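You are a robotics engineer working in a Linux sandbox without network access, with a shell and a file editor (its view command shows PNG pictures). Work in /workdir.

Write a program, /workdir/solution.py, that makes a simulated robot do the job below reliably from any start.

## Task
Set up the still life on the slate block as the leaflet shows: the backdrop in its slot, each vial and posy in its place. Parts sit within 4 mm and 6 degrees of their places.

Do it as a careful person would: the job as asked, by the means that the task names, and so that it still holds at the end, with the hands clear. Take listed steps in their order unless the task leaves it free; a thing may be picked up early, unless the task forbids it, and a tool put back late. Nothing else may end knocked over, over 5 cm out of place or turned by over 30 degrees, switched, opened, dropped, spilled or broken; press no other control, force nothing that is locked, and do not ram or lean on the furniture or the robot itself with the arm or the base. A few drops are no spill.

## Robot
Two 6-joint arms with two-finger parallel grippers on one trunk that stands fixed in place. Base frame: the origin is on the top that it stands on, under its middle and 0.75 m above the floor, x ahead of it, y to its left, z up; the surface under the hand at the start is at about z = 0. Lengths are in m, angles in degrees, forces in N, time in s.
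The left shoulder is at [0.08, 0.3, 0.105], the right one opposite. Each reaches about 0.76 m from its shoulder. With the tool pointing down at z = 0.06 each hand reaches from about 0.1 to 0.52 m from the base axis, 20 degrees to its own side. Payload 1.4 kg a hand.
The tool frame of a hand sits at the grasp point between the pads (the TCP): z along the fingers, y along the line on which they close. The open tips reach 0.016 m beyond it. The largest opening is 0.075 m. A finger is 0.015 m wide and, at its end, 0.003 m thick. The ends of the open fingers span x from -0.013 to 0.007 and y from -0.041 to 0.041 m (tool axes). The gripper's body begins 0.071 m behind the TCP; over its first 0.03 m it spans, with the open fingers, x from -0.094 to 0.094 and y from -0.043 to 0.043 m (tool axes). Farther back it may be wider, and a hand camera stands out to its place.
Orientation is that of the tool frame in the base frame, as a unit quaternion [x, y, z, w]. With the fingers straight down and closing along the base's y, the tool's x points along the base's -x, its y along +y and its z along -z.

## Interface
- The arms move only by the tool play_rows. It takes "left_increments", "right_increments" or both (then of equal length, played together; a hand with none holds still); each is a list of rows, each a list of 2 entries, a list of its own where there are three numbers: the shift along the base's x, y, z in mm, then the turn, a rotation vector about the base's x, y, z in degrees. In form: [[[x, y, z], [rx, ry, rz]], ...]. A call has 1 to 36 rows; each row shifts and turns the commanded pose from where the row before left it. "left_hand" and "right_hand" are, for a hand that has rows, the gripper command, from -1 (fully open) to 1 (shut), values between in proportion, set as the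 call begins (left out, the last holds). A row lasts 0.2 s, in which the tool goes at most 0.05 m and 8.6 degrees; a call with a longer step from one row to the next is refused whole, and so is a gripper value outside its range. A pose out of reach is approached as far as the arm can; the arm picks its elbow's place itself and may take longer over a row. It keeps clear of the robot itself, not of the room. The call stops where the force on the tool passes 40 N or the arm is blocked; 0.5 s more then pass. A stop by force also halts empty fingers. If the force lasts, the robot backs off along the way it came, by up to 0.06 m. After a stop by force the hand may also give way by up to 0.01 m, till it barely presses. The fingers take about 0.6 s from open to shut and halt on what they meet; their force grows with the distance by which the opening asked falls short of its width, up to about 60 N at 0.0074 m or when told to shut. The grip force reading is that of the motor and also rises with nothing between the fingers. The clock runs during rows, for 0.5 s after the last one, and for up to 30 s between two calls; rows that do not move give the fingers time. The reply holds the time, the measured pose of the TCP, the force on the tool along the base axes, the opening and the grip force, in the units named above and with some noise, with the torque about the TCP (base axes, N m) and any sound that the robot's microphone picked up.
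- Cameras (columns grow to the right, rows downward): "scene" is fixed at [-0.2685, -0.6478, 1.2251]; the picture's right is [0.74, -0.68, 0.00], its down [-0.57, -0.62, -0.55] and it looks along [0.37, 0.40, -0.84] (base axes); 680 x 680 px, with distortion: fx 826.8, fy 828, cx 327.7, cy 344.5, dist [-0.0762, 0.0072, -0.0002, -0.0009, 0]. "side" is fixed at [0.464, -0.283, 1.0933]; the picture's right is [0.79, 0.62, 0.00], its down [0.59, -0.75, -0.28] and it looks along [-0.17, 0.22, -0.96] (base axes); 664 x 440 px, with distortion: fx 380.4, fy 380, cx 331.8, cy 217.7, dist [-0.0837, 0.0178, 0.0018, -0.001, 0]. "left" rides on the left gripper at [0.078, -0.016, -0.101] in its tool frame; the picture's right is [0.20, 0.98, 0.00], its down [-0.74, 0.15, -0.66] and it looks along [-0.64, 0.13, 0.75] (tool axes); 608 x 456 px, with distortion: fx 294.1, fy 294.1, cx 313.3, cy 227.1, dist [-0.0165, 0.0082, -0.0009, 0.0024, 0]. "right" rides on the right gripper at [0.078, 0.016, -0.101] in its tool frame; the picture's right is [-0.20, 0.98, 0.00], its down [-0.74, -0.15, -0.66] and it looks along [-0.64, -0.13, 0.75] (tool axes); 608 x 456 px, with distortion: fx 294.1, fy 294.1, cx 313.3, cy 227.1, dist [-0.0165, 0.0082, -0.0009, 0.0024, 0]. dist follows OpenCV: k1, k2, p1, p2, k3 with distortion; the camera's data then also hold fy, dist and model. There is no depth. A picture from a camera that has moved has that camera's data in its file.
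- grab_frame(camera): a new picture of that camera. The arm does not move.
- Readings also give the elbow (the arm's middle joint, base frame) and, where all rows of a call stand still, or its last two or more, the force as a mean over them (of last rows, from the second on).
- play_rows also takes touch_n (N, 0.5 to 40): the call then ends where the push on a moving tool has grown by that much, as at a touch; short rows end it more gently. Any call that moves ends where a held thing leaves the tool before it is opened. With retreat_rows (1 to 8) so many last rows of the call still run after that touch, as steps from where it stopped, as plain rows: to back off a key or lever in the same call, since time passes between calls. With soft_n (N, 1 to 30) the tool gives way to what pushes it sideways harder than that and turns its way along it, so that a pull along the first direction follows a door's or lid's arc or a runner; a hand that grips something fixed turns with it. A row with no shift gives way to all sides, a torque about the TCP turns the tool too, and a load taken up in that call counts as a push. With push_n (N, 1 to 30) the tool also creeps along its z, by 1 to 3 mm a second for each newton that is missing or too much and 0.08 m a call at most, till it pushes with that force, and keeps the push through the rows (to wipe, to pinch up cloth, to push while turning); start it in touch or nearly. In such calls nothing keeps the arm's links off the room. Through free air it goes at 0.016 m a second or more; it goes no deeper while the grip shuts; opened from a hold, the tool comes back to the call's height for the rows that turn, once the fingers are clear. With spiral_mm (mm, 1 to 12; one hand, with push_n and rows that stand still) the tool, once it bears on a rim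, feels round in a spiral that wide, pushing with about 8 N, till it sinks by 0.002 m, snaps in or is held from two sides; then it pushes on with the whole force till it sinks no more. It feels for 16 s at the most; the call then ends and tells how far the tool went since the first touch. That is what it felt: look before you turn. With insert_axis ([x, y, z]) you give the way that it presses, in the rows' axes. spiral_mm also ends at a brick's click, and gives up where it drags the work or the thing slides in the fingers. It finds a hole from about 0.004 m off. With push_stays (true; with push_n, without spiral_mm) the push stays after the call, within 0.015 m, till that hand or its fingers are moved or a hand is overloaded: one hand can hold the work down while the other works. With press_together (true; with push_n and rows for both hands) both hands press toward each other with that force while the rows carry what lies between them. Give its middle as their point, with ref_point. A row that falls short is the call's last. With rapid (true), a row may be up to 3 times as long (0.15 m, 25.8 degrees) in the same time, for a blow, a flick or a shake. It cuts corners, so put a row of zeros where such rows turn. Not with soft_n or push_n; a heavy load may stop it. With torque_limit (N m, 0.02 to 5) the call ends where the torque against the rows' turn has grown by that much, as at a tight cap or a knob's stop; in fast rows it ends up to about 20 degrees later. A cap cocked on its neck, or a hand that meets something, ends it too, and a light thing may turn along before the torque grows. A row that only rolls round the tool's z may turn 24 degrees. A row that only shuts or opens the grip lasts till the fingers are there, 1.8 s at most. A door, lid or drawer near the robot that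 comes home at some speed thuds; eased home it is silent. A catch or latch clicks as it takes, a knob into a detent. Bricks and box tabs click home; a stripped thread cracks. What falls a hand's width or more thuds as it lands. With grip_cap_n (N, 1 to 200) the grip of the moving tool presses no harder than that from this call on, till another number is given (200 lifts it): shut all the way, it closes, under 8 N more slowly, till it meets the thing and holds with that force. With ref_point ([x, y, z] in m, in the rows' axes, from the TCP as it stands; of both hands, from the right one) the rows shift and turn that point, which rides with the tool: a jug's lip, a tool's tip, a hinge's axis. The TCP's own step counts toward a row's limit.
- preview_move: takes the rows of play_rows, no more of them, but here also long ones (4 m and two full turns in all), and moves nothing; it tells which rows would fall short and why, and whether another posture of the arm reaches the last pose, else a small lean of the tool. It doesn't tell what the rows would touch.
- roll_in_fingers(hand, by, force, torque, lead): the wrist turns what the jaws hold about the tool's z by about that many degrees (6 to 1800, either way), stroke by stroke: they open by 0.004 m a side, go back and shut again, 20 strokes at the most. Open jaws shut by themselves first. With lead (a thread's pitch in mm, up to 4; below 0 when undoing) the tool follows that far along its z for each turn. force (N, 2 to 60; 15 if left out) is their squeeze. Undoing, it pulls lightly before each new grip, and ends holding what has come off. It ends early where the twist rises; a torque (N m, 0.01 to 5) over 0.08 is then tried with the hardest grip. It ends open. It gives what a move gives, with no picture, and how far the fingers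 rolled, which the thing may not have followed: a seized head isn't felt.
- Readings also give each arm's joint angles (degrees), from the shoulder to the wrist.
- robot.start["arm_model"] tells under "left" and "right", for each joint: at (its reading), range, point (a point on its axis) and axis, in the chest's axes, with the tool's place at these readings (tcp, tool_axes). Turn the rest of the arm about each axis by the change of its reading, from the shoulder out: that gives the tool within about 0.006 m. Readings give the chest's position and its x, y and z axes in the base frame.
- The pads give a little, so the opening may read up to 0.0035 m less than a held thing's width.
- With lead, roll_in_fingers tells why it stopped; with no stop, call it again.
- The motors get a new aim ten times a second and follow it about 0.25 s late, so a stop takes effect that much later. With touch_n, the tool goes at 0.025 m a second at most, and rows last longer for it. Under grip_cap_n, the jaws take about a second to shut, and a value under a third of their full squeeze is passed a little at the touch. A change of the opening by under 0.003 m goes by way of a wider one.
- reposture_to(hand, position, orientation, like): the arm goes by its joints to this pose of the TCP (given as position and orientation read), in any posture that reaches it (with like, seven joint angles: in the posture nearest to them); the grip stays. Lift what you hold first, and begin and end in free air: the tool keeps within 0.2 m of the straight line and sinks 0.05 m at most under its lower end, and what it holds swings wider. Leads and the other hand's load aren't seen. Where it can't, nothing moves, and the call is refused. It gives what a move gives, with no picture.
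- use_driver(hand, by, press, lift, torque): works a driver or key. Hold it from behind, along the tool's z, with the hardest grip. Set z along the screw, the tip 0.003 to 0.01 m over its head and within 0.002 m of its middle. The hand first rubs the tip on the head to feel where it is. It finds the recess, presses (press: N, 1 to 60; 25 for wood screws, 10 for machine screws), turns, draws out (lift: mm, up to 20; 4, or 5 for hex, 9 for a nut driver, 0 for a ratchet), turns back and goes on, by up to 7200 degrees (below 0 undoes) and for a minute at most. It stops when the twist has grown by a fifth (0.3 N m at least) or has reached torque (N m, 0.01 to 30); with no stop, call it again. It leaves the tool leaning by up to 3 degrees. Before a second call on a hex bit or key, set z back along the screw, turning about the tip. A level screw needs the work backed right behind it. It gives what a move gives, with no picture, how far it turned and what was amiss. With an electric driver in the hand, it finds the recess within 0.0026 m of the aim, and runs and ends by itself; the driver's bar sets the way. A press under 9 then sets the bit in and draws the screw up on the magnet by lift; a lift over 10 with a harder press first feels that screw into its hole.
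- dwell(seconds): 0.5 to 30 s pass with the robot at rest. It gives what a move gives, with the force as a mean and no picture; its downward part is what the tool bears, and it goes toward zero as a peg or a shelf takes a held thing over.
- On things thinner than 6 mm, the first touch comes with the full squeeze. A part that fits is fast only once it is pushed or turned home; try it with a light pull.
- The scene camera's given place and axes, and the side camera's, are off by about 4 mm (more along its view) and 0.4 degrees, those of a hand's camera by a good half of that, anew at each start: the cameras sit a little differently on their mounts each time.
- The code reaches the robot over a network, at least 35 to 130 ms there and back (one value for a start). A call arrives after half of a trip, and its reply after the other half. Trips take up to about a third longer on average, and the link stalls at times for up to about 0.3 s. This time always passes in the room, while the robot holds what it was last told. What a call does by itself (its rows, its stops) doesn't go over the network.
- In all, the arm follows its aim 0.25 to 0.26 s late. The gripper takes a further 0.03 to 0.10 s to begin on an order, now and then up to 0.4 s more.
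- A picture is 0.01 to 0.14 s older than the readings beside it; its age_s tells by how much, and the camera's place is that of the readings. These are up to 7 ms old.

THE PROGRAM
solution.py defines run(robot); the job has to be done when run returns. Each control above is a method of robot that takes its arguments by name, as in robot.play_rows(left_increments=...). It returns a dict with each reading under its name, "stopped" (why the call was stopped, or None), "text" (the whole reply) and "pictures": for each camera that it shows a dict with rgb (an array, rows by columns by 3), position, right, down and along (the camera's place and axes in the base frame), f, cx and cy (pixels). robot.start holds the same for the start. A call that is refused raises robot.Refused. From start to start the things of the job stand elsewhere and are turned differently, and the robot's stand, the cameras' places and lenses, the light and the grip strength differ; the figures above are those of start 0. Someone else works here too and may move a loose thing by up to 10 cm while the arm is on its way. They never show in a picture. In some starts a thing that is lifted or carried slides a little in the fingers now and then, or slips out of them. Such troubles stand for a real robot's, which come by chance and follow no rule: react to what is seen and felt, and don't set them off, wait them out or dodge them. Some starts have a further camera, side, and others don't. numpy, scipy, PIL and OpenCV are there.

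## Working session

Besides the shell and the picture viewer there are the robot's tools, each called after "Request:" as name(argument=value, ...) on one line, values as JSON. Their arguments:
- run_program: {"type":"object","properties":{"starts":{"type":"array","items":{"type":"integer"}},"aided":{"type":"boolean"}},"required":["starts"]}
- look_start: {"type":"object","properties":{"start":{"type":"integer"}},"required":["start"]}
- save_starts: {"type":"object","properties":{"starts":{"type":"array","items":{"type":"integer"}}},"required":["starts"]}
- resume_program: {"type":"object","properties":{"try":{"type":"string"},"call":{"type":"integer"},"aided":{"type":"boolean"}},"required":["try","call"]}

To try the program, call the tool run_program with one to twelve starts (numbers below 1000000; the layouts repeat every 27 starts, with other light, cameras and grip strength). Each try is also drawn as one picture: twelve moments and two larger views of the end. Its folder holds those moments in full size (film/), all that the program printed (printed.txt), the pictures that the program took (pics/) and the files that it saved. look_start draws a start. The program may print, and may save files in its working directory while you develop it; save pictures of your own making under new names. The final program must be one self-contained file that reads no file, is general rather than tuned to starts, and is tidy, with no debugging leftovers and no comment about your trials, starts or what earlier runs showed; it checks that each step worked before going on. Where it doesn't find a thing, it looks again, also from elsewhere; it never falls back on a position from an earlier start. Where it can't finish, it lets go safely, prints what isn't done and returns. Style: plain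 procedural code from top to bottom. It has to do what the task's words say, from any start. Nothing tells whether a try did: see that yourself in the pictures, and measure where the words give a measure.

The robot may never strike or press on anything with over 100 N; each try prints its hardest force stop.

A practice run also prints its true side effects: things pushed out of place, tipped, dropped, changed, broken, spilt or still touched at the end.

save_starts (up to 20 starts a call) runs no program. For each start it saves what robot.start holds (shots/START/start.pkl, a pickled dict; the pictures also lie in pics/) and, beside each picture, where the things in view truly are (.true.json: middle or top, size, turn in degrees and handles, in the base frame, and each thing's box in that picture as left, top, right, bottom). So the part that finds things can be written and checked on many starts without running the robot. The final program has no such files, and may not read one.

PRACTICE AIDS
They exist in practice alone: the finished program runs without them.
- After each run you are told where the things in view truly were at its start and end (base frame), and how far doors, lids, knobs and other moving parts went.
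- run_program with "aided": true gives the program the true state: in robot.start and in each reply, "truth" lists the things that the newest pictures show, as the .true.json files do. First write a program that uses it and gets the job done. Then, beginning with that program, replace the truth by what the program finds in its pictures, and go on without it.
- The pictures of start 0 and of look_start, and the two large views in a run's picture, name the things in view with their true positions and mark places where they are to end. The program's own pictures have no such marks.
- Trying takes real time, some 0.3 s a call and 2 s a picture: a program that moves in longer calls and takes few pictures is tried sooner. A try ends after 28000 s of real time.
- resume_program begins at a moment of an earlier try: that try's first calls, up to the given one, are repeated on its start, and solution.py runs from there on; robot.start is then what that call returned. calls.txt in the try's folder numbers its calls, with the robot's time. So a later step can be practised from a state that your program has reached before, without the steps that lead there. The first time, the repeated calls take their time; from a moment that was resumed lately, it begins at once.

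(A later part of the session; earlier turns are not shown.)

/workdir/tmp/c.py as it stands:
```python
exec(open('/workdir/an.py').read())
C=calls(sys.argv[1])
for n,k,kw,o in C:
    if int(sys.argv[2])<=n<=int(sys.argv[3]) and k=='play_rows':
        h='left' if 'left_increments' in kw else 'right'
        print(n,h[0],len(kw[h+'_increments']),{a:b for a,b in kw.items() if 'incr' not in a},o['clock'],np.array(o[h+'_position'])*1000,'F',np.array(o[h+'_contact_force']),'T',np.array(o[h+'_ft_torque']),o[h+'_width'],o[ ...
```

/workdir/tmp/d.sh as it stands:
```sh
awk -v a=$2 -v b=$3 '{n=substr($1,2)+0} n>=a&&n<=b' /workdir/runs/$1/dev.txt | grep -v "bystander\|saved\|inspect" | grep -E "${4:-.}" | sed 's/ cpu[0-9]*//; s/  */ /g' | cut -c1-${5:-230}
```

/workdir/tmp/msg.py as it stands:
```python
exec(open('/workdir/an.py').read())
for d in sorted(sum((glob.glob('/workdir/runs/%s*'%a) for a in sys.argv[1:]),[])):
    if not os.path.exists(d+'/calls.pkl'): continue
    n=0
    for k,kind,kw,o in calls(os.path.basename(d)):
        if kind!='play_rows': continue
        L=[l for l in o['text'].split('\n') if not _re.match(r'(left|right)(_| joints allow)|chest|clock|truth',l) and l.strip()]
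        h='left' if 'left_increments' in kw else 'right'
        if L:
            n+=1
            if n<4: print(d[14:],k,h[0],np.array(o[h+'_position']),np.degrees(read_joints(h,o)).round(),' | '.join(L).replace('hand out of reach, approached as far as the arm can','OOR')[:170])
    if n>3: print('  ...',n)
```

```bash
cd /workdir && sh tmp/d.sh 019_start43 95 150 . 200;  python tmp/c.py 019_start43 122 128 | cut -c1-200; python tmp/c.py 019_start36 544 554 | cut -c1-360; python tmp/msg.py 019 | cut -c1-300 | head -30
```

```text
[95 229s] gripped board change [-0.8 -0.4 1.3 0.1 -0. 0.1] width 0.002 miss [-0.3 -0.9 -0.2 0. 0. -0.2]
[107 248s] measured board 3 in tool [10.59 -0.66 5.81 -0.09 0.16 -0.08] sd [1.09 0.44 1.49 0.14 0.58 0.15] chi 51.3 true err [ 3.1 1. -10.3] tilt 1.1/1
[107 248s] PLAN board 0.014 left held None
[111 252s] measured board 3 in tool [ 6.75 -0.34 8.64 0.16 1.4 -0.11] sd [1.52 0.57 2.85 0.18 0.94 0.17] chi 32.5 true err [ 3.2 0.1 -21.7] tilt 2.2/1
[111 252s] PLAN board 0.014 left held None
[115 255s] measured board 3 in tool [ 8.46 -1.32 0.9 -0.04 -1.07 -0.14] sd [0.91 0.46 1.64 0.14 0.32 0.15] chi 28.3 true err [ 5.5 0.8 -28.2] tilt 0.6/1
[115 255s] PLAN board 0.014 left held None
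[119 259s] measured board 3 in tool [ 0.33 -0.2 4.04 -0.15 -1.92 0.01] sd [0.92 0.51 1.86 0.15 0.42 0.18] chi 6.3 true err [ -1.6 0.8 -30.5] tilt 1.4/1
[119 259s] firm [ 1.09 -0.56 1.45 -0.27 -1.64 -0.07] true err [ 1.5 1. -29.6] tilt 1.1/1
[126 283s] OFFER board 1 (4, 9) 1.0 [-7.4 -2.1 3.8] [ 1.5 0.8 -8.1] [-2.7 -2.1 -9.3] [ 2.9 -0.1 -14.5] true off [ 0.7 -0.2 36. ] tilt 1
[127 285s] deep [-8. 0.9 -3.7 0.4 1.3 -0.1]
[135 297s] BALANCE [1, 0, 1] [-0.4 3. 0.3] true [-1.1 2.4 0. ] tilt 2
[139 308s] TROUBLE the left hand has no hold of the board ['work_on', 'bring', 'set_in', 'lower', 'balance', 'settle', 'carry_along'] 
[144 311s] try board [ 171. -140. 8.] [0. 0. 1.] [1, 0, 1, 0]
[144 311s] try board [ 229. -295. 6.] [-0.01 0. 1. ] [0, 1, -1, 0]
[144 311s] FOUND board [ 170.63 -140.51 8.21] [-0.02 -0.02 1. ] true err [0.7 0.5 0.2] tilt 1.4/2
[147 320s] confirmed board true err [0.7 0.5 0.2] tilt 1.4/2
[147 320s] STRAIGHTEN board 0.02 left (-30,210,70)
122 l 13 {} 269.4 [182.3 -83.7 278.2] F [ 0.2 -0.3  0.6] T [0.03 0.02 0.01] 0.002 52.4 []
123 l 13 {} 272.7 [182.9 -86.1 279.2] F [-0.7 -0.4  0.3] T [ 0.03 -0.05  0.02] 0.002 52.2 []
124 l 8 {} 274.9 [181.2 -83.9 266.4] F [ 0.9 -2.8  0.3] T [ 0.01 -0.03  0.  ] 0.002 52.4 []
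125 l 10 {} 277.5 [ 151.6 -105.   268.3] F [0.5 1.9 0. ] T [-0.03 -0.02 -0.03] 0.002 51.8 []
126 l 25 {} 283.1 [ 159.2 -114.2  259. ] F [-0.4 -0.4  0.8] T [0.05 0.02 0.03] 0.002 51.9 []
127 l 8 {} 285.3 [ 157.9 -114.   248.7] F [ 0.2 -1.3  0.3] T [0.08 0.01 0.  ] 0.002 51.7 []
128 l 13 {} 288.6 [ 158.4 -116.   253.8] F [-1.2 -1.5  0. ] T [ 0.02  0.03 -0.02] 0.002 52.0 []
544 l 29 {} 1065.3 [263.  299.4 293.4] F [-0.1 -0.6  0.9] T [-0.01 -0.01  0.02] 0.0246 0.1 []
545 r 1 {'right_hand': 0.1466666666666666} 1066.5 [ 256.9 -294.1  297.2] F [ 0.5 -0.1 -0.9] T [-0.01  0.01  0.05] 0.032 0.1 []
546 r 28 {} 1073.2 [ 182.9 -194.9  160.9] F [ 0.  -0.8  0.9] T [-0.01 -0.02 -0.03] 0.032 0.0 []
550 r 8 {} 1076.2 [ 214.6 -256.   133.3] F [-0.3 -1.1 -0.3] T [-0.01  0.04 -0.03] 0.032 0.0 []
554 r 17 {} 1081.1 [ 215.2 -254.8  132.9] F [-0.6 -0.1 -0.1] T [ 0.01  0.03 -0.01] 0.032 0.0 []
019_start36 437 r [0.28 0.09 0.02] [ 64.  43. -22.  74. -22. 118.] right OOR: row 2 (row 2: joint 6 at its end (1 is at the shoulder); short by 0.013 m and 1.0 degrees)
019_start36 445 r [0.28 0.1  0.06] [ 64.  41. -26.  78. -21. 118.] right OOR: row 3 (row 3: joint 6 at its end (1 is at the shoulder); short by 0.009 m and 1.0 degrees)
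019_start36 568 r [ 0.25 -0.27  0.19] [ 63. -25.  41.  87. -47. -76.] right OOR: row 2 (row 2: joint 4 at its end (1 is at the shoulder); short by 0.005 m and 0.0 degrees)
```

```bash
cd /workdir && wc -l src/*.py && cat src/h_hand.py
```

```text
   143 src/a_kin.py
    53 src/b_cam.py
   181 src/c_room.py
   423 src/d_see.py
   278 src/e_plan.py
   226 src/f_move.py
   373 src/g_map.py
   387 src/h_hand.py
   172 src/i_run.py
  2236 total
from g_map import *
# ---------------------------------------------------------------- taking, passing and setting down

# How a part may lie off its grip, in the tool's axes: held firmly, after a little slide, and after a long one.
FIRM_DOUBT = np.array([0.0015, 0.001, 0.0015, 0.012, 0.018, 0.012])
SLID_DOUBTS = ((0.008, 0.001, 0.008, 0.012, 0.1, 0.012), (0.02, 0.0015, 0.02, 0.015, 0.25, 0.015))
SQUEEZE = {"board": 200, "vial": 200, "posy": 12}
MOST_BALANCINGS = 8


def squared(grip):
    """The grip as the shut fingers make it: the part midway between them and square to them."""
    grip = flat_frame(0, 0, np.pi / 2 - yaw_of(grip[:3, 1])) @ grip
    return frame(about(1, -np.arctan2(grip[0, 2], -grip[2, 2])) @ np.diag([-1.0, 1, -1]), grip[:3, 3] * [1, 0, 1])


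def parked(job):
    return dict(job, q=PARKED)


def exit_of(choice):
    """The move, in the tool's frame, that frees the open fingers."""
    return inverse(choice["parts"][0] @ choice["grip"]) @ choice["away"]


def approach(job, hand, pose):
    """Brings the tool to a pose, looking shortly before it whether all things are still where they were."""
    goal, room = joints_for(hand, pose)
    check(room > -0.02, f"the {hand} arm doesn't reach that far")
    postures = clear_way(job, hand, goal, 0.035)
    far = postures[np.linalg.norm((tool_pose(hand, postures) - pose)[:, :3, 3], axis=1) > 0.075]
    if len(far):
        travel(job, hand, far[-1])
        glance(job, [hand] + job["fixed"])
    travel(job, hand, goal)


def shut(job, hand, name):
    set_fingers(job, hand, THICKNESS[kind_of(name)] + 0.005, 1)
    set_fingers(job, hand, 0.0, 4, grip_cap_n=SQUEEZE[kind_of(name)])
    if job["width"][hand] > THICKNESS[kind_of(name)]:
        set_fingers(job, hand, 0.0, 4)


def reach_and_grip(job, name, choice):
    hand, planned = choice["hand"], job["world"][name]
    set_fingers(job, hand, OPENING[kind_of(name)], 1)
    approach(job, hand, choice["away"])
    glance(job, [hand] + job["fixed"])
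    change = job["world"][name] @ inverse(planned)
    target = change @ choice["parts"][0] @ choice["grip"]
    if np.linalg.norm((tool_of(job, hand) - change @ choice["away"])[:3, 3]) > 0.004:
        settle(job, hand, change @ choice["away"], 0.003)
    job["exit"][hand] = OPENING[kind_of(name)], exit_of(choice)
    check(not glide(job, hand, target), f"the {hand} hand was stopped on its way to the {title_of(name)}")
    settle(job, hand, target, 0.002, 1.2)
    shut(job, hand, name)
    log("  gripped", name, "change", mm(target, choice["parts"][0] @ choice["grip"]), "width", job["width"][hand], "miss", mm(tool_of(job, hand), target))  # DEV
    job["held"][hand] = name, squared(inverse(job["world"][name]) @ tool_of(job, hand))
    job["done"].discard(name)
    job["tilt seen"] = False
    carry_along(job, hand)


def release(job, hand, leave):
    kind = kind_of(job["held"].pop(hand)[0])
    job["exit"][hand] = LETTING_GO[kind], leave
    set_fingers(job, hand, THICKNESS[kind] + 0.003, 5)
    set_fingers(job, hand, LETTING_GO[kind], 4)


def withdraw(job, hand):
    check(not glide(job, hand, tool_of(job, hand) @ job["exit"][hand][1]), f"the {hand} hand was stopped as it withdrew")
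    del job["exit"][hand]


def measure_grip(job, hand, wanted=0.0025):
    """Sees how the part now lies in the fingers; it counts as held firmly unless the pictures tell against that."""
    name, grip = job["held"][hand]
    for doubt in SLID_DOUBTS:
        expect(job, name, tool_of(job, hand) @ inverse(squared(grip)), doubt, squared(grip))
        verdict = inspect(job, name, 0 * UP, wanted)
        index = job["spots"][name]["index"]
        slide, spread = job["value"][index], job["spread"][np.ix_(index, index)]
        log("  measured", name, verdict, "in tool", slide * MM, "sd", np.sqrt(np.diag(spread)) * MM, "chi", (slide @ np.linalg.solve(spread + np.diag(FIRM_DOUBT) ** 2, slide)).round(1), "true err", true_error(job, name))  # DEV
        if verdict > 0:
            job["tilt seen"] |= spread[4, 4] < 0.025 ** 2
            if slide @ np.linalg.solve(spread + np.diag(FIRM_DOUBT) ** 2, slide) < 12:
                job["doubt"][index] = FIRM_DOUBT
                adjust(job)
                log("    firm", job["value"][index] * MM, "true err", true_error(job, name))  # DEV
            job["held"][hand] = name, inverse(job["world"][name]) @ tool_of(job, hand)
            return verdict
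    carry_along(job, hand)
    return verdict


def watch(job, hand):
    along_pads = tool_of(job, hand)[:3, 0:3:2]
    view_closely(job, job["held"][hand][0], along_pads @ along_pads.T)


def hold_out(job, hand):
    """Brings a held part out into the open."""
    name, grip = job["held"][hand]
    park(job, OTHER[hand])
    yaw, lean = RANDOM.uniform(-1, 1, (2, 4000)) * [[np.pi], [0.6]]
    poses = frame(about(2, yaw) @ about(1, lean), RANDOM.uniform((0.15, -0.25, 0.06), (0.5, 0.25, 0.3), (4000, 3)))
    q, room = joints_for(hand, poses @ grip)
    q, poses = q[room > 0.08], poses[room > 0.08]
    if len(q):
        gaps = clearance(hand, q, obstacles_for(job, hand, [name], 0.035), job["width"][hand], load_of(name, grip), 0.07)
        if gaps.max() > 0.03:
            travel(job, hand, q[np.argmax(gaps - 0.08 * abs(poses[:, 1, 3]))])


def show(job, hand):
    """Shows a held part to the other hand's camera, to see how it lies in the fingers."""
    hold_out(job, hand)
    watch(job, hand)
    measure_grip(job, hand, 0.0015)
    job["tilt seen"] = True


def hand_over(job, giver):
    name, grip = job["held"][giver]
    plan = plan_handover(job, giver, name, squared(grip))
    log("HANDOVER", round(plan["score"], 3), gs(plan.get("grip", grip)))  # DEV
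    check(plan["score"] > TIGHT, f"the {name} can't be passed to the other hand")
    travel(job, giver, joints_for(giver, plan["parts"][0] @ grip)[0])
    check(measure_grip(job, giver, 0.004) > 0, f"the {name} isn't seen in the {giver} hand")
    change = job["world"][name] @ inverse(plan["parts"][0])
    reach_and_grip(job, name, dict(plan, parts=change @ plan["parts"], away=change @ plan["away"]))
    release(job, giver, inverse(grip) @ shifted(grip, plan["leave"]))
    withdraw(job, giver)
    park(job, giver)


def put_down(job, hand, pose):
    name, grip = job["held"][hand]
    choice = rate(job, hand, name, pose, grip[None])[0]
    check(choice["score"] > 0, f"the {title_of(name)} can't be put down there")
    approach(job, hand, choice["parts"][1] @ grip)
    measure_grip(job, hand, 0.004)
    grip = job["held"][hand][1]
    check(joints_for(hand, choice["parts"] @ grip)[1].min() > -0.02, f"the {title_of(name)} has slid too far in the fingers")
    settle(job, hand, shifted(choice["parts"][0], (0.026 if name == "board" else 0.012) * UP) @ grip, 0.003)
    glide(job, hand, shifted(choice["parts"][0], -0.001 * UP) @ grip, 0.003)
    log("  down", mm(job["world"][name], choice["parts"][0]), "true err", true_error(job, name))  # DEV
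    release(job, hand, exit_of(choice))
    withdraw(job, hand)
    expect(job, name, pose)
    confirm(job, name)


def confirm(job, name):
    """Looks closely whether a loose thing is where it is taken to be; if not, it counts as lost."""
    if name in job["spots"] and inspect(job, name, middle_of(name), 0.002) < 1:
        del job["spots"][name]
        check(False, f"the {title_of(name)} isn't seen where it should be")
    log("  confirmed", name, "true err", true_error(job, name))  # DEV


# ---------------------------------------------------------------- setting a part in

# A part enters its opening edge first. An entry holds the opening's pose, that edge in the part's frame, and axes
# whose x and y point toward it. A step holds its rows; the edge's offset from the opening (x, y, z in mm); the part's
# lean toward x and y (degrees); and the push on the edge (x, y, z in N).

def course(job, hand, entry, steps):
    """Row by row through the steps: the tool's poses, the leading edge's places and the pushes on it."""
    mouth, edge, axes = entry
    steps = np.array(steps, float)
    rows = np.array([np.interp(np.arange(1, steps[:, 0].sum() + 1), steps[:, 0].cumsum(), column) for column in steps.T[1:]]).T
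    edges = mouth @ frame(turn(np.cross(UP, np.radians(rows[:, 3:6]) * [1, 1, 0] @ axes)), edge + 0.001 * rows[:, :3] @ axes)
    return edges @ frame(position=-edge) @ job["held"][hand][1], edges[:, :3, 3], rows[:, 5:] @ axes @ mouth[:3, :3].T


def lead(job, hand, entry, steps):
    """Bears the held part through the steps, and tells the offset at which its leading edge ends."""
    mouth, edge, axes = entry
    bear(job, hand, *course(job, hand, entry, steps))
    offset = 1000 * axes @ (apply(inverse(mouth) @ job["world"][job["held"][hand][0]], edge) - edge)
    DEV.setdefault("led", []).append(offset.round(1))  # DEV
    return offset


def poise(job, hand, mouth, start, leans):
    """Holds the part just over its opening, by an entry and one of the leans that leave the arm room."""
    name, options = job["held"][hand][0], []
    obstacles = obstacles_for(job, hand, [name])
    for lean in 8 * leans:
        if name == "board":
            axes = np.diag([*RANDOM.choice((-1, 1), 2), 1.0])
            entry = mouth, np.array([BOARD_HALF, BOARD_THICK / 2, 0]) @ axes, axes
        else:
            axes = about(2, RANDOM.uniform(0, 2 * np.pi))
            entry = mouth, THICKNESS[kind_of(name)] / 2 * axes[0], axes
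        poses, edges, _ = course(job, hand, entry, [(1, *start, *lean, 0, 0, 0), (1, 0, 0, -8, *lean, 0, 0, 0)])
        room = room_score(hand, *joints_for(hand, poses), obstacles, job["width"][hand])
        options.append((min(room, 0.008) * (1 - 0.15 * leans.index(lean)), entry, lean, poses[0], edges[0]))
    room, entry, lean, pose, edge = max(options, key=lambda option: option[0])
    check(room > 0, f"there is no room to offer the {title_of(name)} to its place")
    glide(job, hand, pose)
    settle(job, hand, pose, 0.002, 1.2, apply(inverse(pose), edge))
    DEV["led"] = [lean, np.sign(apply(job["held"][hand][1], (-.044, 0, -.166))[0] * entry[1][0]), (1000 * entry[2] @ (apply(inverse(mouth) @ job["world"][name], entry[1]) - entry[1])).round(1)]  # DEV
    return entry, lean


def rubbing(depth, lean, down, around):
    """Steps that press the edge down and push it round in a growing spiral."""
    return [(1, 0, 0, -depth, *lean, *around * (0.3 + 0.03 * k) * (about(2, k * np.pi / 4)[:2, 0] + [lean[0] / 30, 0]), -down)
            for k in range(24)]


def offer_board(job, hand, mouth):
    """Lands a corner beside the slot, creeps it in, slides it to the slot's end and levels the board."""
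    entry, lean = poise(job, hand, mouth, (-6, -2, 5), [(4, 9), (4, 6), (4, 2), (2.5, 2)])
    offset = lead(job, hand, entry, [(0, -6, -2, 5, *lean, 0, 0, 0), (4, -6, -2, -1, *lean, 0, 0, 0), (4, -6, -2, -3, *lean, 0, 0, -1.5)])
    for push in (0.5, 1, 1.5, 2.1, 2.8):
        if offset[2] > -3.5 and offset[1] < 4:
            offset = lead(job, hand, entry, [(0, -6, 0, -3, *lean, 0, 0, -1.5), (3, -6, 0, -3, *lean, 0, push, -1.5),
                                             (3, -6, 0, -3, *lean, 0, push, -1.5), (2, -6, 0, -4, *lean, 0, 0, -1.5),
                                             (4, -6, 0, -4, *lean, 0, 0, -1.5)])
    tilted = lean[0], 0
    offset = lead(job, hand, entry, [(0, -6, 0, -4, *lean, 0, 0, -1.5), (7, -6, 0, -7, *tilted, 0, 0, -1.2), (3, -5, 0, -8, *tilted, 0, 0, -0.8)])
    if offset[2] < -3.5 and abs(offset[1]) < 6:
        lead(job, hand, entry, [(0, -5, 0, -8, *tilted, 0, 0, -0.6), (7, 3, 0, -9, *tilted, 0.6, 0, -0.4),
                                (10, 2, 0, -10, 1, 0, 0.6, 0, 0), (5, 1, 0, -14, 0, 0, 0.3, 0, 0), (3, 0, 0, -14, 0, 0, 0, 0, 0)])


def offer_vial(job, hand, mouth):
    """Dips the foot's edge into the hole, rubs till it is centred and rights the vial."""
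    entry, lean = poise(job, hand, mouth, (-1.2, 0, 5), [(8, 0), (5, 0), (1, 0)])
    offset = lead(job, hand, entry, [(0, -1.2, 0, 5, *lean, 0, 0, 0), (4, -1.2, 0, -1, *lean, 0, 0, 0), (4, -1.2, 0, -3, *lean, 0, 0, -2.6)])
    if offset[2] > -6:
        lead(job, hand, entry, rubbing(3, lean, 2.6, 1.9))
    offset = lead(job, hand, entry, [(0, 0, 0, -3, *lean, 0.7, 0, -2.6), (10, 0, 0, -8, 0, 0, 0.7, 0, -2.6), (3, 0, 0, -12, 0, 0, 0, 0, -1)])
    if offset[2] > -8:
        lead(job, hand, entry, rubbing(5, (0, 0), 2.6, 2.2) + [(4, 0, 0, -12, 0, 0, 0, 0, -1)])


def offer_posy(job, hand, mouth):
    """Lowers the stem's end lightly into the vial, feeling round for the mouth if it lands on the rim."""
    entry, lean = poise(job, hand, mouth, (0, 0, 6), [(4, 0), (2, 0), (0, 0)])
    offset = lead(job, hand, entry, [(0, 0, 0, 6, *lean, 0, 0, 0), (5, 0, 0, -1, *lean, 0, 0, 0), (6, 1, 0, -5, *lean, 0, 0, -0.4)])
    if offset[2] > -4:
        lead(job, hand, entry, rubbing(3, lean, 0.8, 0.6))
    lead(job, hand, entry, [(0, 1, 0, -5, *lean, 0, 0, -0.4), (9, 0, 0, -12, 0, 0, 0, 0, 0), (3, 0, 0, -12, 0, 0, 0, 0, 0)])


def entered(job, name, mouth):
    foot = apply(inverse(mouth), job["world"][name][:3, 3])
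    return foot[2] < -0.0065 and np.hypot(*foot[:2]) < 0.007


def lower(job, hand, poses, leave):
    """Lowers a part that has entered its opening through these poses, and lets it go at rest."""
    name, grip = job["held"][hand]
    steps, end = [job["world"][name], *poses], poses[-1]
    line = np.concatenate([blend(a, b, int(np.linalg.norm((a - b)[:3, 3]) / 0.003) + 2) for a, b in zip(steps, steps[1:])] + [[end] * 4])
    bear(job, hand, line @ grip, line[:, :3, 3], -UP * (name not in POSIES))
    if name not in POSIES and job["world"][name][2, 3] > end[2, 3] + 0.003:
        lead(job, hand, (end, 0 * UP, np.eye(3)), rubbing(0, (0, 0), 2.5, 1)[8:] + [(4, 0, 0, 0, 0, 0, 0, 0, -1)])
    log("  deep", (six_of(inverse(end) @ job["world"][name]) * MM).round(1))  # DEV
    check(job["world"][name][2, 3] < end[2, 3] + 0.009, f"the {title_of(name)} jams on its way in")
    if name == "board":
        balance(job, hand, end, leave)
    else:
        settle(job, hand, end @ grip, 0.01, 1.1)
        log("  rest", (six_of(inverse(end) @ job["world"][name]) * MM).round(1), "true off", true_offset(name))  # DEV
        release(job, hand, leave)
    withdraw(job, hand)
    review(job, name)


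def balance(job, hand, end, leave):
    """Opens the fingers softly round the seated board, and grips it anew for as long as it topples against the slot's side."""
    name, grip = job["held"][hand]
    for again in range(MOST_BALANCINGS):
        if again:
            settle(job, hand, end @ grip, 0.01, 1.1)
            shut(job, hand, name)
            job["held"][hand] = name, shifted(grip, (inverse(end) @ tool_of(job, hand) - grip)[:3, 3] * [1, 0, 1])
        settle(job, hand, shifted(end, 0.0015 * UP) @ job["held"][hand][1], 0.0015, 1.1)
        set_fingers(job, hand, 0.0, 3, grip_cap_n=4)
        release(job, hand, leave)
        expect(job, name, end, SEATED_DOUBT[name])
        verdicts = [look(job, camera)[name] for camera in job["fixed"] + [hand]]
        del job["spots"][name]
        log("  BALANCE", verdicts, (1000 * off_place(job, name) @ job["world"]["block"][:3, :3]).round(1), "true", true_offset(name))  # DEV
        if sum(verdicts) > 0 and abs(off_place(job, name) @ end[:3, 1]) < 0.4 * BOARD_THICK:
            return


def set_in(job, hand, choice):
    """Sets the held part into its place, unless it lies so differently in the fingers that a new plan is needed."""
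    name, grip = job["held"][hand]
    above = choice["parts"][-1]
    mouth = above @ frame(position=-HOVER * UP)
    higher = shifted(above, np.outer((0.022, 0.015, 0.008, 0), UP)) @ grip
    room = room_score(hand, *joints_for(hand, higher[None]), obstacles_for(job, hand, [name]), job["width"][hand])
    approach(job, hand, higher[np.minimum(room, 0.008).argmax()])
    watch(job, hand)
    for wanted in (0.0035, 0.0035, 0.002):
        measure_grip(job, hand, wanted)
        save(job, name)  # DEV
        if name in POSIES and not job["tilt seen"]:
            return show(job, hand)
        if np.linalg.norm(six_of(inverse(grip) @ job["held"][hand][1]) * [1, 1, 1, 0.06, 0.06, 0.06]) > 0.008:
            return None
        {"board": offer_board, "vial": offer_vial, "posy": offer_posy}[kind_of(name)](job, hand, mouth)
        log("OFFER", name, int(entered(job, name, mouth)), *DEV["led"], "true off", true_offset(name))  # DEV
        inside = entered(job, name, mouth)
        if inside and name in POSIES:  # it may as well have gone down beside the vial
            inside = measure_grip(job, hand, 0.01) >= 0 and entered(job, name, shifted(mouth, 0.003 * UP))
        if inside:
            return lower(job, hand, choice["parts"][-2::-1], exit_of(choice))
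        rise(job, hand, above[2, 3] - job["world"][name][2, 3])
    return check(False, f"the {title_of(name)} doesn't go into its place")


def rise(job, hand, height):
    name = job["held"][hand][0]
    check(not glide(job, hand, shifted(tool_of(job, hand), height * UP), 0.005), f"the {title_of(name)} doesn't come free")


def review(job, name):
    """Measures how a part stands in its place; it is done only if it is seen there."""
    job["done"].discard(name)
    expect(job, name, place_of(name, job["world"]["block"]), SEATED_DOUBT[kind_of(name)])
    try:
        verdict = inspect(job, name, middle_of(name), 0.001 if name in ("board", "pink") else 0.002)
    finally:
        del job["spots"][name]
    log("REVIEW", name, verdict, (1000 * off_place(job, name) @ job["world"]["block"][:3, :3]).round(1), "true", true_offset(name))  # DEV
    check(verdict > 0, f"the {title_of(name)} isn't seen in its place")
    job["done"].add(name)


def upright(job, name, pose):
    """The pose in a part's place that is turned like this one."""
    place = place_of(name, job["world"]["block"])
    spin = yaw_of((inverse(place) @ pose)[:3, 0])
    return place @ flat_frame(0, 0, np.pi * round(spin / np.pi) if name == "board" else spin)


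def straighten(job, name):
    """Grips a part that leans or stands high in its place, and sets it down again, upright."""
    grips, dislike = grips_of(name)
    choices = [choice for hand in HANDS for choice in rate(parked(job), hand, name, job["world"][name], grips)]
    room = [joints_for(choice["hand"], upright(job, name, choice["parts"][0]) @ choice["grip"] @ [np.eye(4), exit_of(choice)])[1].min()
            if choice["score"] > 0 else -1 for choice in choices]
    scores = np.minimum(scores_of(choices), TIGHT + 0.2 * np.array(room))
    merit = np.minimum(scores, ROOMY) + np.tile(0.03 * grips[:, 2, 3] - dislike, 2)
    best = np.argmax((scores > 0.005) + merit * RANDOM.uniform(0.85, 1, len(merit)))
    job["straightened"][name] += 1
    log("STRAIGHTEN", name, round(scores[best], 3), choices[best].get("hand"), gs(choices[best].get("grip", grips[0])))  # DEV
    if scores[best] > 0.005:
        hand = choices[best]["hand"]
        park(job, OTHER[hand])
        reach_and_grip(job, name, choices[best])
        lower(job, hand, [upright(job, name, job["world"][name])], exit_of(choices[best]))


def bring(job, name):
    """Brings a part to its place, or to where it can be taken by a better grip."""
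    score, choice, spot = plan_transfer(parked(job), name)
    check(score > 0, f"no grip brings the {title_of(name)} to its place")
    hand = next(iter(job["held"]), None) or choice["hand"]
    log("PLAN", name, round(score, 3), hand, "held" if job["held"] else gs(choice["grip"]), None if spot is None else spot[:3, 3])  # DEV
    park(job, OTHER[hand])
    if not job["held"]:
        reach_and_grip(job, name, choice)
        if name == "board":
            job["world"]["holder"] = holder_of(job["world"][name])
        rise(job, hand, 0.03)
    if spot is not None:
        return put_down(job, hand, spot)
    for passes in range(4):
        choice = rate(parked(job), hand, name, place_of(name, job["world"]["block"]), job["held"][hand][1][None], True)[0]
        if choice["score"] > 0.4 * score or name != "board" or passes == 3:
            break
        hand_over(job, hand)
        hand = OTHER[hand]
    check(choice["score"] > 0, f"the {title_of(name)} can't be set in with this grip")
    set_in(job, hand, choice)
```

```bash
cd /workdir && cat src/g_map.py
```

```text
from d_see import *
from f_move import *
# ---------------------------------------------------------------- one estimate of arms, cameras and things

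# What is unknown of an arm: its joints' offsets, play and sag, its camera's mount and its foot.
ARM_DOUBT = 0.001 * np.array([9, 9, 9, 45, 45, 45, 2, 1, 1, 1, 1, 1.3, 0.01, 1.3, 1, 12, 10, 4, 0.01, 3, 1, 2, 2, 2,
                              2.2, 2.2, 2.2, 3.5, 3.5, 3.5, 6, 4, 4, 8, 12, 7])
MOUNT_PART, STAND_PART = slice(24, 30), slice(30, 36)
FIXED_CAMERA_DOUBT = np.array([0.004, 0.004, 0.007, 0.007, 0.007, 0.007])
HAND_VIEW_DOUBT = np.array([0.0004] * 3 + [0.0015] * 3)
RESTING_DOUBT = {"block": (0.01, 0.01, 1e-5, 1e-5, 1e-5, 0.06), "board": (0.01, 0.01, 0.0005, 0.02, 0.002, 0.08),
                 "vial": (0.01, 0.01, 0.0003, 0.002, 0.002, 1e-5), "lying": (0.001, 0.01, 0.01, 0.06, 0.025, 1e-5)}
SEATED_DOUBT = {"board": (0.001, 0.0005, 0.0012, 0.035, 0.02, 0.003), "vial": (0.0005, 0.0005, 0.008, 0.01, 0.01, 1e-5),
                "posy": (0.001, 0.001, 0.0015, 0.03, 0.03, 1e-5)}
LEAST_COLOUR = {"vial": 0.08, "posy": 0.2}


def new_unknowns(job, doubt):
    doubt, first = np.array(doubt, float), len(job["value"])
    job["value"], job["doubt"] = np.r_[job["value"], 0 * doubt], np.r_[job["doubt"], doubt]
    job["spread"] = block_diag(job["spread"], np.diag(doubt ** 2))
    return first + np.arange(len(doubt))


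def expect(job, name, pose, doubt=None, hinge=np.eye(4)):
    """From now on the thing is taken to be near this pose: resting on the table, or within a doubt about a hinge."""
    if doubt is None:
        doubt = RESTING_DOUBT[kind_of(name) if pose[2, 2] > 0.5 else "lying"]
        hinge = frame(position=POSY_HEAD * UP if name in POSIES else middle_of(name))
    job["world"][name] = pose
    job["spots"][name] = {"pose": pose, "hinge": hinge, "index": new_unknowns(job, doubt)}


def spot_pose(job, spot):
    return spot["pose"] @ spot["hinge"] @ nudge(job["value"][spot["index"]]) @ inverse(spot["hinge"])


def camera_pose(view, values):
    name = view["name"]
    if name not in HANDS:
        return view["read"] @ nudge(values)
    foot = frame(position=FOOT[name])
    tool = motor_pose(name, view["angles"] + joint_error(name, view["angles"], view["trend"], values))
    return foot @ nudge(values[..., STAND_PART]) @ inverse(foot) @ tool @ view["mount"] @ nudge(values[..., MOUNT_PART] + values[..., len(ARM_DOUBT):])


def take_view(job, name, picture=None):
    view = make_view(name, picture or job["robot"].grab_frame(camera=name)["pictures"][name])
    view["index"] = job["index"][name]
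    view["gripped"] = {part: job["width"][hand] for hand, (part, _) in job["held"].items()}
    view["in hand"], view["seated"] = job["held"].get(name, [None])[0], set(job["done"])
    if name in HANDS:
        view["index"] = np.r_[view["index"], new_unknowns(job, HAND_VIEW_DOUBT)]
        view["angles"], view["trend"] = motor_angles(name, view["read"] @ inverse(MOUNT[name])), job["trend"][name]
        view["mount"] = MOUNT[name]
    values = job["value"][view["index"]]
    view["pose"] = camera_pose(view, values)
    view["slopes"] = six_of(inverse(view["pose"]) @ camera_pose(view, values + 1e-6 * np.eye(len(values)))).T / 1e-6
    mask_robot(view, job["q"], job["width"], MOUNT[name] @ nudge(values[MOUNT_PART]) if name in HANDS else None)
    for old in job["views"][:-40]:
        del old["rgb"], old["free"]
    job["views"] = job["views"][-40:] + [view]
    return view


def slopes_of(view, spot, seen):
    """How a thing's pose before a camera changes with the unknowns, and which these are."""
    return np.hstack([adjoint(spot["hinge"]), -adjoint(inverse(seen)) @ view["slopes"]]), np.r_[spot["index"], view["index"]]


def blockers_for(job, names):
    return [solid for other, pose in job["world"].items() if other not in (*names, "table", "unseen") for solid in solids(other, pose)]


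def sight(job, view, name):
    """Looks for a thing where it is expected: 1 if it is there (and noted), -1 if not, 0 if the view can't tell."""
    spot, pose, blockers = job["spots"][name], job["world"][name], blockers_for(job, [name])
    slopes, index = slopes_of(view, spot, inverse(view["pose"]) @ pose)
    spread = slopes @ job["spread"][np.ix_(index, index)] @ slopes.T + np.diag([0.0005] * 3 + [0.003] * 3) ** 2
    local = apply(inverse(view["pose"]) @ pose, middle_of(name))
    if local[2] < 0.3 * np.linalg.norm(local) or match([view], name, pose[None], 0.004)[1][0] < 0.1:
        return 0
    starts = [(pose, 6)] + [(pose, 14)] * (name == view["in hand"])
    if np.sqrt(np.trace(spread[:3, :3])) * view["f"][0] / local[2] > 2:
        starts.append((search([view], name, pose[None], 2 * np.linalg.cholesky(spread), gap=0.008)[0], 6))
    found = max((fit(view, name, pose, 4 * spread, blockers, *start) for start in starts), key=lambda f: f["hits"] * f["share"])
    job.setdefault("log", []).append((name, view, found))  # DEV
    if found["visible"] < (15 if name in COLUMN else 25 if found["share"] > 0.75 else 50):
        return int(name in POSIES and colour_shares([view], name, pose, blockers).sum() > 0.5)
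    if found["share"] < 0.55:
        return -1 if found["share"] < 0.4 else 0
    seen = inverse(view["pose"]) @ found["pose"]
    depth = np.r_[local @ seen[:3, :3] * {"vial": 0.03, "posy": 0.15}.get(kind_of(name), 0.003), 0, 0, 0]
    nod = adjoint(frame(position=middle_of(name)))[:, 3:] @ np.cross(unit(local) @ seen[:3, :3], UP) * 0.1 * (name in COLUMN)
    flaws = adjoint(frame(position=middle_of(name))) * ([0.1] * 3 + [8 if name in COLUMN else 1] * 3) * local[2] / view["f"][0]
    noise = np.outer(depth, depth) + np.outer(nod, nod) + flaws @ flaws.T
    weight = found["information"] @ np.linalg.inv(np.eye(6) + noise @ found["information"])
    job["sightings"].append({"view": view, "spot": spot, "seen": seen, "weight": weight, "rest": found["rest"],
                             "hits": found["hits"], "trust": 1.0})
    job["sightings"][-1]["name"] = name  # DEV
    return 1


def adjust(job):
    """Solves for all unknowns so that they best explain all sightings; those that don't agree lose their trust."""
    value = job["value"]
    for round_ in range(3):
        matrix, pull = np.diag(job["doubt"] ** -2), value / job["doubt"] ** 2
        for note in job["sightings"]:
            view, spot = note["view"], note["spot"]
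            if "slopes" not in note:
                note["slopes"], note["index"] = slopes_of(view, spot, note["seen"])
            miss = note["slopes"] @ value[note["index"]]
            if "rgb" in view:
                note["base"] = six_of(inverse(view["pose"] @ note["seen"]) @ spot_pose(job, spot)) + note["rest"] - miss
            miss = miss + note["base"]
            if round_:
                note["trust"] = 1 / (1 + miss @ note["weight"] @ miss / 16)
            weighted = note["trust"] * note["slopes"].T @ note["weight"]
            matrix[np.ix_(note["index"], note["index"])] += weighted @ note["slopes"]
            pull[note["index"]] += weighted @ miss
        value -= np.linalg.solve(matrix, pull)
        for view in job["views"]:
            view["pose"] = camera_pose(view, value[view["index"]])
    job["spread"] = np.linalg.inv(matrix)
    job["world"].update({name: spot_pose(job, spot) for name, spot in job["spots"].items()})
    for hand in HANDS:
        foot = frame(position=FOOT[hand])
        STAND[hand] = foot @ nudge(arm_values(job, hand)[STAND_PART]) @ inverse(foot)
        JOINT_OFFSET[hand] = arm_values(job, hand)[:6]
    take_readings(job, job["reply"])


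def astray(job, note, name):
    """Whether a sighting disagrees with all else, and by more than a flaw in the picture could cause."""
    view, points = note["view"], outline_points(job, name)
    seen = apply(view["pose"] @ note["seen"] @ inverse(job["world"][name]), points)
    return (note["trust"] < 0.12 and np.median(np.linalg.norm(seen - points, axis=1)) > 0.003
            and np.median(np.linalg.norm(project(view, seen) - project(view, points), axis=1)) > 2)


def look(job, camera):
    """Takes a picture and tells for each thing whether it is where it is expected."""
    view = take_view(job, camera)
    verdicts = {name: sight(job, view, name) for name in job["spots"]}
    if 1 in verdicts.values():
        adjust(job)
    for note in job["sightings"]:
        for name in verdicts:
            if note["view"] is view and note["spot"] is job["spots"][name] and astray(job, note, name):
                verdicts[name] = -1
    return verdicts


def glance(job, cameras, sought=None):
    """Tells how far these cameras agree that the sought thing is there; any other thing that has gone is a trouble."""
    verdicts = [look(job, camera) for camera in cameras]
    totals = {name: sum(verdict[name] for verdict in verdicts) for name in job["spots"]}
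    gone = [name for name in totals if totals[name] < 0 and name != sought]
    for name in gone:
        del job["spots"][name]
    check(not gone, "no longer seen where it was: " + ", ".join(map(title_of, gone)))
    return totals.get(sought)


def try_pose(job, name, views, pose, doubt=None):
    """How well the views bear out a thing in a pose (0 if too few do, -1 if they don't), and the job as it would then stand."""
    trial = dict(job, world=dict(job["world"]), spots=dict(job["spots"]), sightings=[])
    expect(trial, name, pose, doubt)
    if name == "block":
        trial["world"].update({part: place_of(part, pose) for part in job["done"]})
    if name == "board" and doubt is None:
        trial["world"]["holder"] = holder_of(pose)
    verdicts = [sight(trial, view, name) for view in views]
    if name in COLUMN:
        fitted = {note["view"]["number"]: note["view"]["pose"] @ note["seen"] for note in trial["sightings"]}
        shares = np.concatenate([colour_shares([view], name, fitted.get(view["number"], pose), blockers_for(trial, [name])) for view in views])
        if shares.sum() <= LEAST_COLOUR[kind_of(name)] * len(shares):
            return -1, trial
    votes = list({view["number"] if view["name"] in HANDS else view["name"]: verdict
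                  for view, verdict in zip(views, verdicts) if verdict}.values())
    log("    try", name, (pose[:3, 3] * 1000).round(), pose[:3, 2], verdicts)  # DEV
    if not votes or sum(votes) < 0:
        return -1, trial
    job["hunches"][name] = apply(pose, middle_of(name))
    if sum(votes) == 0 or votes.count(1) < (1 if pose is job["world"].get(name) else 2):
        return 0, trial
    return sum(note["hits"] for note in trial["sightings"]) * votes.count(1) / len(votes), trial


def find(job, name, views, more=()):
    """Searches the views for a thing anywhere on the table or in further poses; the one whose outline fits best counts."""
    trials = [try_pose(job, name, views, pose, doubt) for pose, doubt in more]
    for pose in itertools.islice(find_anywhere(views, name, job["world"]["table"]), 3):
        trials.append(try_pose(job, name, views, pose))
        merit, best = max(trials, key=lambda trial: trial[0])
        if merit >= 0:
            break
    if merit > 0:
        job.update(best, sightings=job["sightings"] + best["sightings"])
        adjust(job)
    return merit > 0


def viewpoints(job, hand, names, points, near, far):
    """Postures from which a hand's camera sees these points of things: the postures, the eyes and the share in sight."""
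    count, middle = 12000, np.mean(points, 0)
    along = unit(RANDOM.normal(size=(count, 3)))
    along[:, 2] = -abs(along[:, 2])
    right = unit(np.cross(RANDOM.normal(size=(count, 3)), along))
    axes = np.stack([right, np.cross(along, right), along], -1)
    cameras = frame(axes @ about(1, RANDOM.uniform(-0.4, 0.4, count)) @ about(0, RANDOM.uniform(-0.45, -0.25, count)),
                    middle - along * RANDOM.uniform(near, far, (count, 1)))
    q, room = joints_for(hand, cameras @ inverse(MOUNT[hand]))
    q, cameras = q[room > 0.06][:1500], cameras[room > 0.06][:1500]
    if len(q):
        clear = clearance(hand, q, obstacles_for(job, hand, berth=0.06 if job["held"] else 0.035), job["width"][hand]) > 0.03
        q, cameras = q[clear], cameras[clear]
    eyes = cameras[:, :3, 3]
    x, y, z = np.moveaxis((points - eyes[:, None]) @ cameras[:, :3, :3], -1, 0)
    in_picture = (abs(x) < 0.93 * z) & (y > -0.7 * z) & (y < np.maximum(-0.2 * z, abs(x) - 0.45 * z))
    unhidden = in_sight(eyes[:, None], points, blockers_for(job, names) + body_solids(hand, job["q"][OTHER[hand]]))
    return q, eyes, (in_picture & unhidden).mean(1)


def outline_points(job, name):
    points = np.vstack([stroke_[0] for stroke_ in rough_outline(name)])
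    return apply(job["world"][name], points[points[:, 2] < (0.125 if name in POSIES else 1)])


def free_hands(job):
    return [hand for hand in HANDS if hand not in job["held"]]


def doubt_at(job, name, point):
    """The covariance of a point of a thing, in the base's axes; height counts less."""
    spot = job["spots"][name]
    slopes = np.diag([1, 1, 0.5]) @ job["world"][name][:3, :3] @ adjoint(shifted(spot["hinge"], -point))[:3]
    return slopes @ job["spread"][np.ix_(spot["index"], spot["index"])] @ slopes.T


def view_closely(job, name, doubt):
    """Brings a free hand's camera near a part, to look across the way in which it is in doubt; lists the hand that went."""
    base, points = VIAL_OF.get(name, "block"), outline_points(job, name)
    if name != base and np.linalg.norm(off_place(job, name)) < 0.15:
        points = np.vstack([points, outline_points(job, base)[::3]])
    options = []
    for hand, (near, far) in itertools.product(free_hands(job), ((0.16, 0.38), (0.38, 0.65))):
        q, eyes, share = viewpoints(job, hand, [name, base], points, near, far)
        offsets = eyes - points.mean(0)
        merit = (3 * share - 2 * (unit(offsets) @ doubt * unit(offsets)).sum(1) / np.trace(doubt) - 3 * np.linalg.norm(offsets, axis=1)
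                 - (name in COLUMN) * unit(offsets)[:, 2] ** 2 - 0.3 * np.linalg.norm((q - job["q"][hand]) * JOINT_LEVER, axis=1))
        options += [(merit[k] + RANDOM.uniform(0, 0.2), hand, q[k]) for k in np.flatnonzero(share > 0.4)]
    if not options:
        return []
    _, hand, posture = max(options, key=lambda option: option[0])
    return [hand] if try_travel(job, hand, posture) else []


def inspect(job, name, point, wanted):
    """Looks at a part, also from nearer, till a point of it is known to so many metres; above 0 if it is where expected."""
    middle = apply(job["world"][name], middle_of(name))
    cameras = [camera for camera in free_hands(job) + job["fixed"] + list(job["held"])
               if camera not in HANDS or unit(apply(inverse(tool_of(job, camera) @ MOUNT[camera]), middle))[2] > 0.55]
    verdict = glance(job, cameras, name)
    for _ in range(2 if wanted > 0.0015 else 4):
        doubt = doubt_at(job, name, point)
        log("    inspect", name, verdict, np.sqrt(np.linalg.eigvalsh(doubt)[-1]).round(4))  # DEV
        if verdict < 1 or np.linalg.eigvalsh(doubt)[-1] > wanted ** 2:
            verdict += glance(job, view_closely(job, name, doubt), name)
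    return verdict


def off_place(job, name):
    return apply(job["world"][name], middle_of(name)) - apply(place_of(name, job["world"]["block"]), middle_of(name))


def survey(job):
    """Finds the table and all things from high up, looking again from elsewhere for those not seen at first."""
    for camera in job["fixed"]:
        take_view(job, camera, job["robot"].start["pictures"][camera])
    table = find_table(job["views"])[0]
    for hand in HANDS:
        lift_clear(job, hand, table)
    for hand, inward in zip(HANDS, (-1, 1)):
        set_fingers(job, hand, 0.03, 1)
        for angle in (1.2, 0.6, 0.0):
            try_travel(job, hand, LOOKOUT + inward * np.array([angle, 0, 0, 0, 0, 1.7]))
            for camera in [hand] + job["fixed"] * (angle > 1):
                take_view(job, camera)
    job["world"]["unseen"] = np.eye(4)
    for round_ in range(9):
        if find_all(job):
            del job["world"]["unseen"]
            return
        hunches = [point for name, point in job["hunches"].items() if name not in job["spots"]]
        look_around(job, hunches[0] if hunches and round_ % 3 < 2 else None)
    check(False, "not found: " + ", ".join(name for name in THINGS if name not in job["world"]))


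def find_all(job):
    views, fixed = job["views"], [view for view in job["views"] if view["name"] not in HANDS]
    job["world"]["table"] = find_table(views)[0]
    if "block" not in job["spots"] and not (find(job, "block", fixed) and anchor(job, views) or find(job, "block", views)):
        return False
    job["world"]["table"] = find_table(views)[0]
    for name in ("leaflet", "rest"):
        job["world"][name] = next(find_anywhere(views, name, job["world"]["table"]))
    return all([name in job["spots"] or find(job, name, views) for name in THINGS])


def anchor(job, views):
    for view in views:
        if view["name"] in HANDS and sight(job, view, "block") > 0:
            adjust(job)
    return True


def look_around(job, near=None):
    """More pictures of the table, or of the part of it near a point, with both hands and the fixed cameras."""
    for hand in 2 * free_hands(job):
        point = FOOT[hand] + RANDOM.uniform((0.1, -0.3, 0), (0.5, 0.3, 0)) if near is None else (near + RANDOM.normal(0, 0.05, 3)) * [1, 1, 0]
        q, eyes, share = viewpoints(job, hand, THINGS, point[None] + 0.04 * UP, 0.3, 0.6)
        if len(q) and try_travel(job, hand, q[np.argmax(share + unit(eyes - point)[:, 2])]):
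            look(job, hand)
    for camera in job["fixed"]:
        look(job, camera)


def calibrate(job):
    """Views the block and the board from very different postures, which shows how each arm is off."""
    for hand in HANDS:
        used = [job["q"][hand]]
        for name in ("block", "board", "block", "block", "orange", "block", "teal", "block", "block"):
            for near, far in ((0.2, 0.33), (0.3, 0.5)):
                q, _, share = viewpoints(job, hand, [name], outline_points(job, name), near + 0.06 * (name == "board"), far)
                q = q[share > 0.65]
                if len(q) > 15:
                    apart = np.linalg.norm((q[:, None] - np.array(used)) * [1, 1, 1, 1, 1, 0.6], axis=2)
                    used.append(q[np.argmax(apart.min(1) - 0.25 * apart[:, -1])])
                    try_travel(job, hand, used[-1])
                    if -1 in look(job, hand).values():
                        glance(job, job["fixed"] + [hand])
                    break
        park(job, hand)
    job["sightings"] = []
    expect(job, "block", job["world"]["block"], [1e-5] * 6)
    for view in job["views"]:
        for name in THINGS:
            sight(job, view, name)
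    adjust(job)
    for name in ("table", "leaflet", "rest"):
        job["world"][name] = search(job["views"], name, job["world"][name][None], np.diag([0.02, 0.02, 0, 0, 0, 0.05]))[0]
    job["world"]["holder"] = holder_of(job["world"]["board"])
    job["calibrated"] = True
    save(job, "cal")  # DEV


def begin(robot):
    job = {"robot": robot, "fixed": [name for name in robot.start["pictures"] if name not in HANDS],
           "value": np.zeros(0), "doubt": np.zeros(0), "spread": np.zeros((0, 0)), "index": {},
           "views": [], "sightings": [], "spots": {}, "world": {}, "held": {}, "exit": {}, "done": set(), "mishaps": 0,
           "straightened": dict.fromkeys(THINGS, 0), "hunches": {}, "unconfirmed": set(), "calibrated": False, "tilt seen": False,
           "read": {}, "q": {}, "width": {}, "trend": {hand: np.zeros(6) for hand in HANDS},
           "droop": {hand: np.zeros(6) for hand in HANDS}}
    for hand in HANDS:
        STAND[hand], JOINT_OFFSET[hand] = np.eye(4), np.zeros(6)
        job["index"][hand] = new_unknowns(job, ARM_DOUBT)
    for camera in job["fixed"]:
        job["index"][camera] = new_unknowns(job, FIXED_CAMERA_DOUBT)
    take_readings(job, robot.start)
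    job["aim"] = dict(job["read"])
    return job
```

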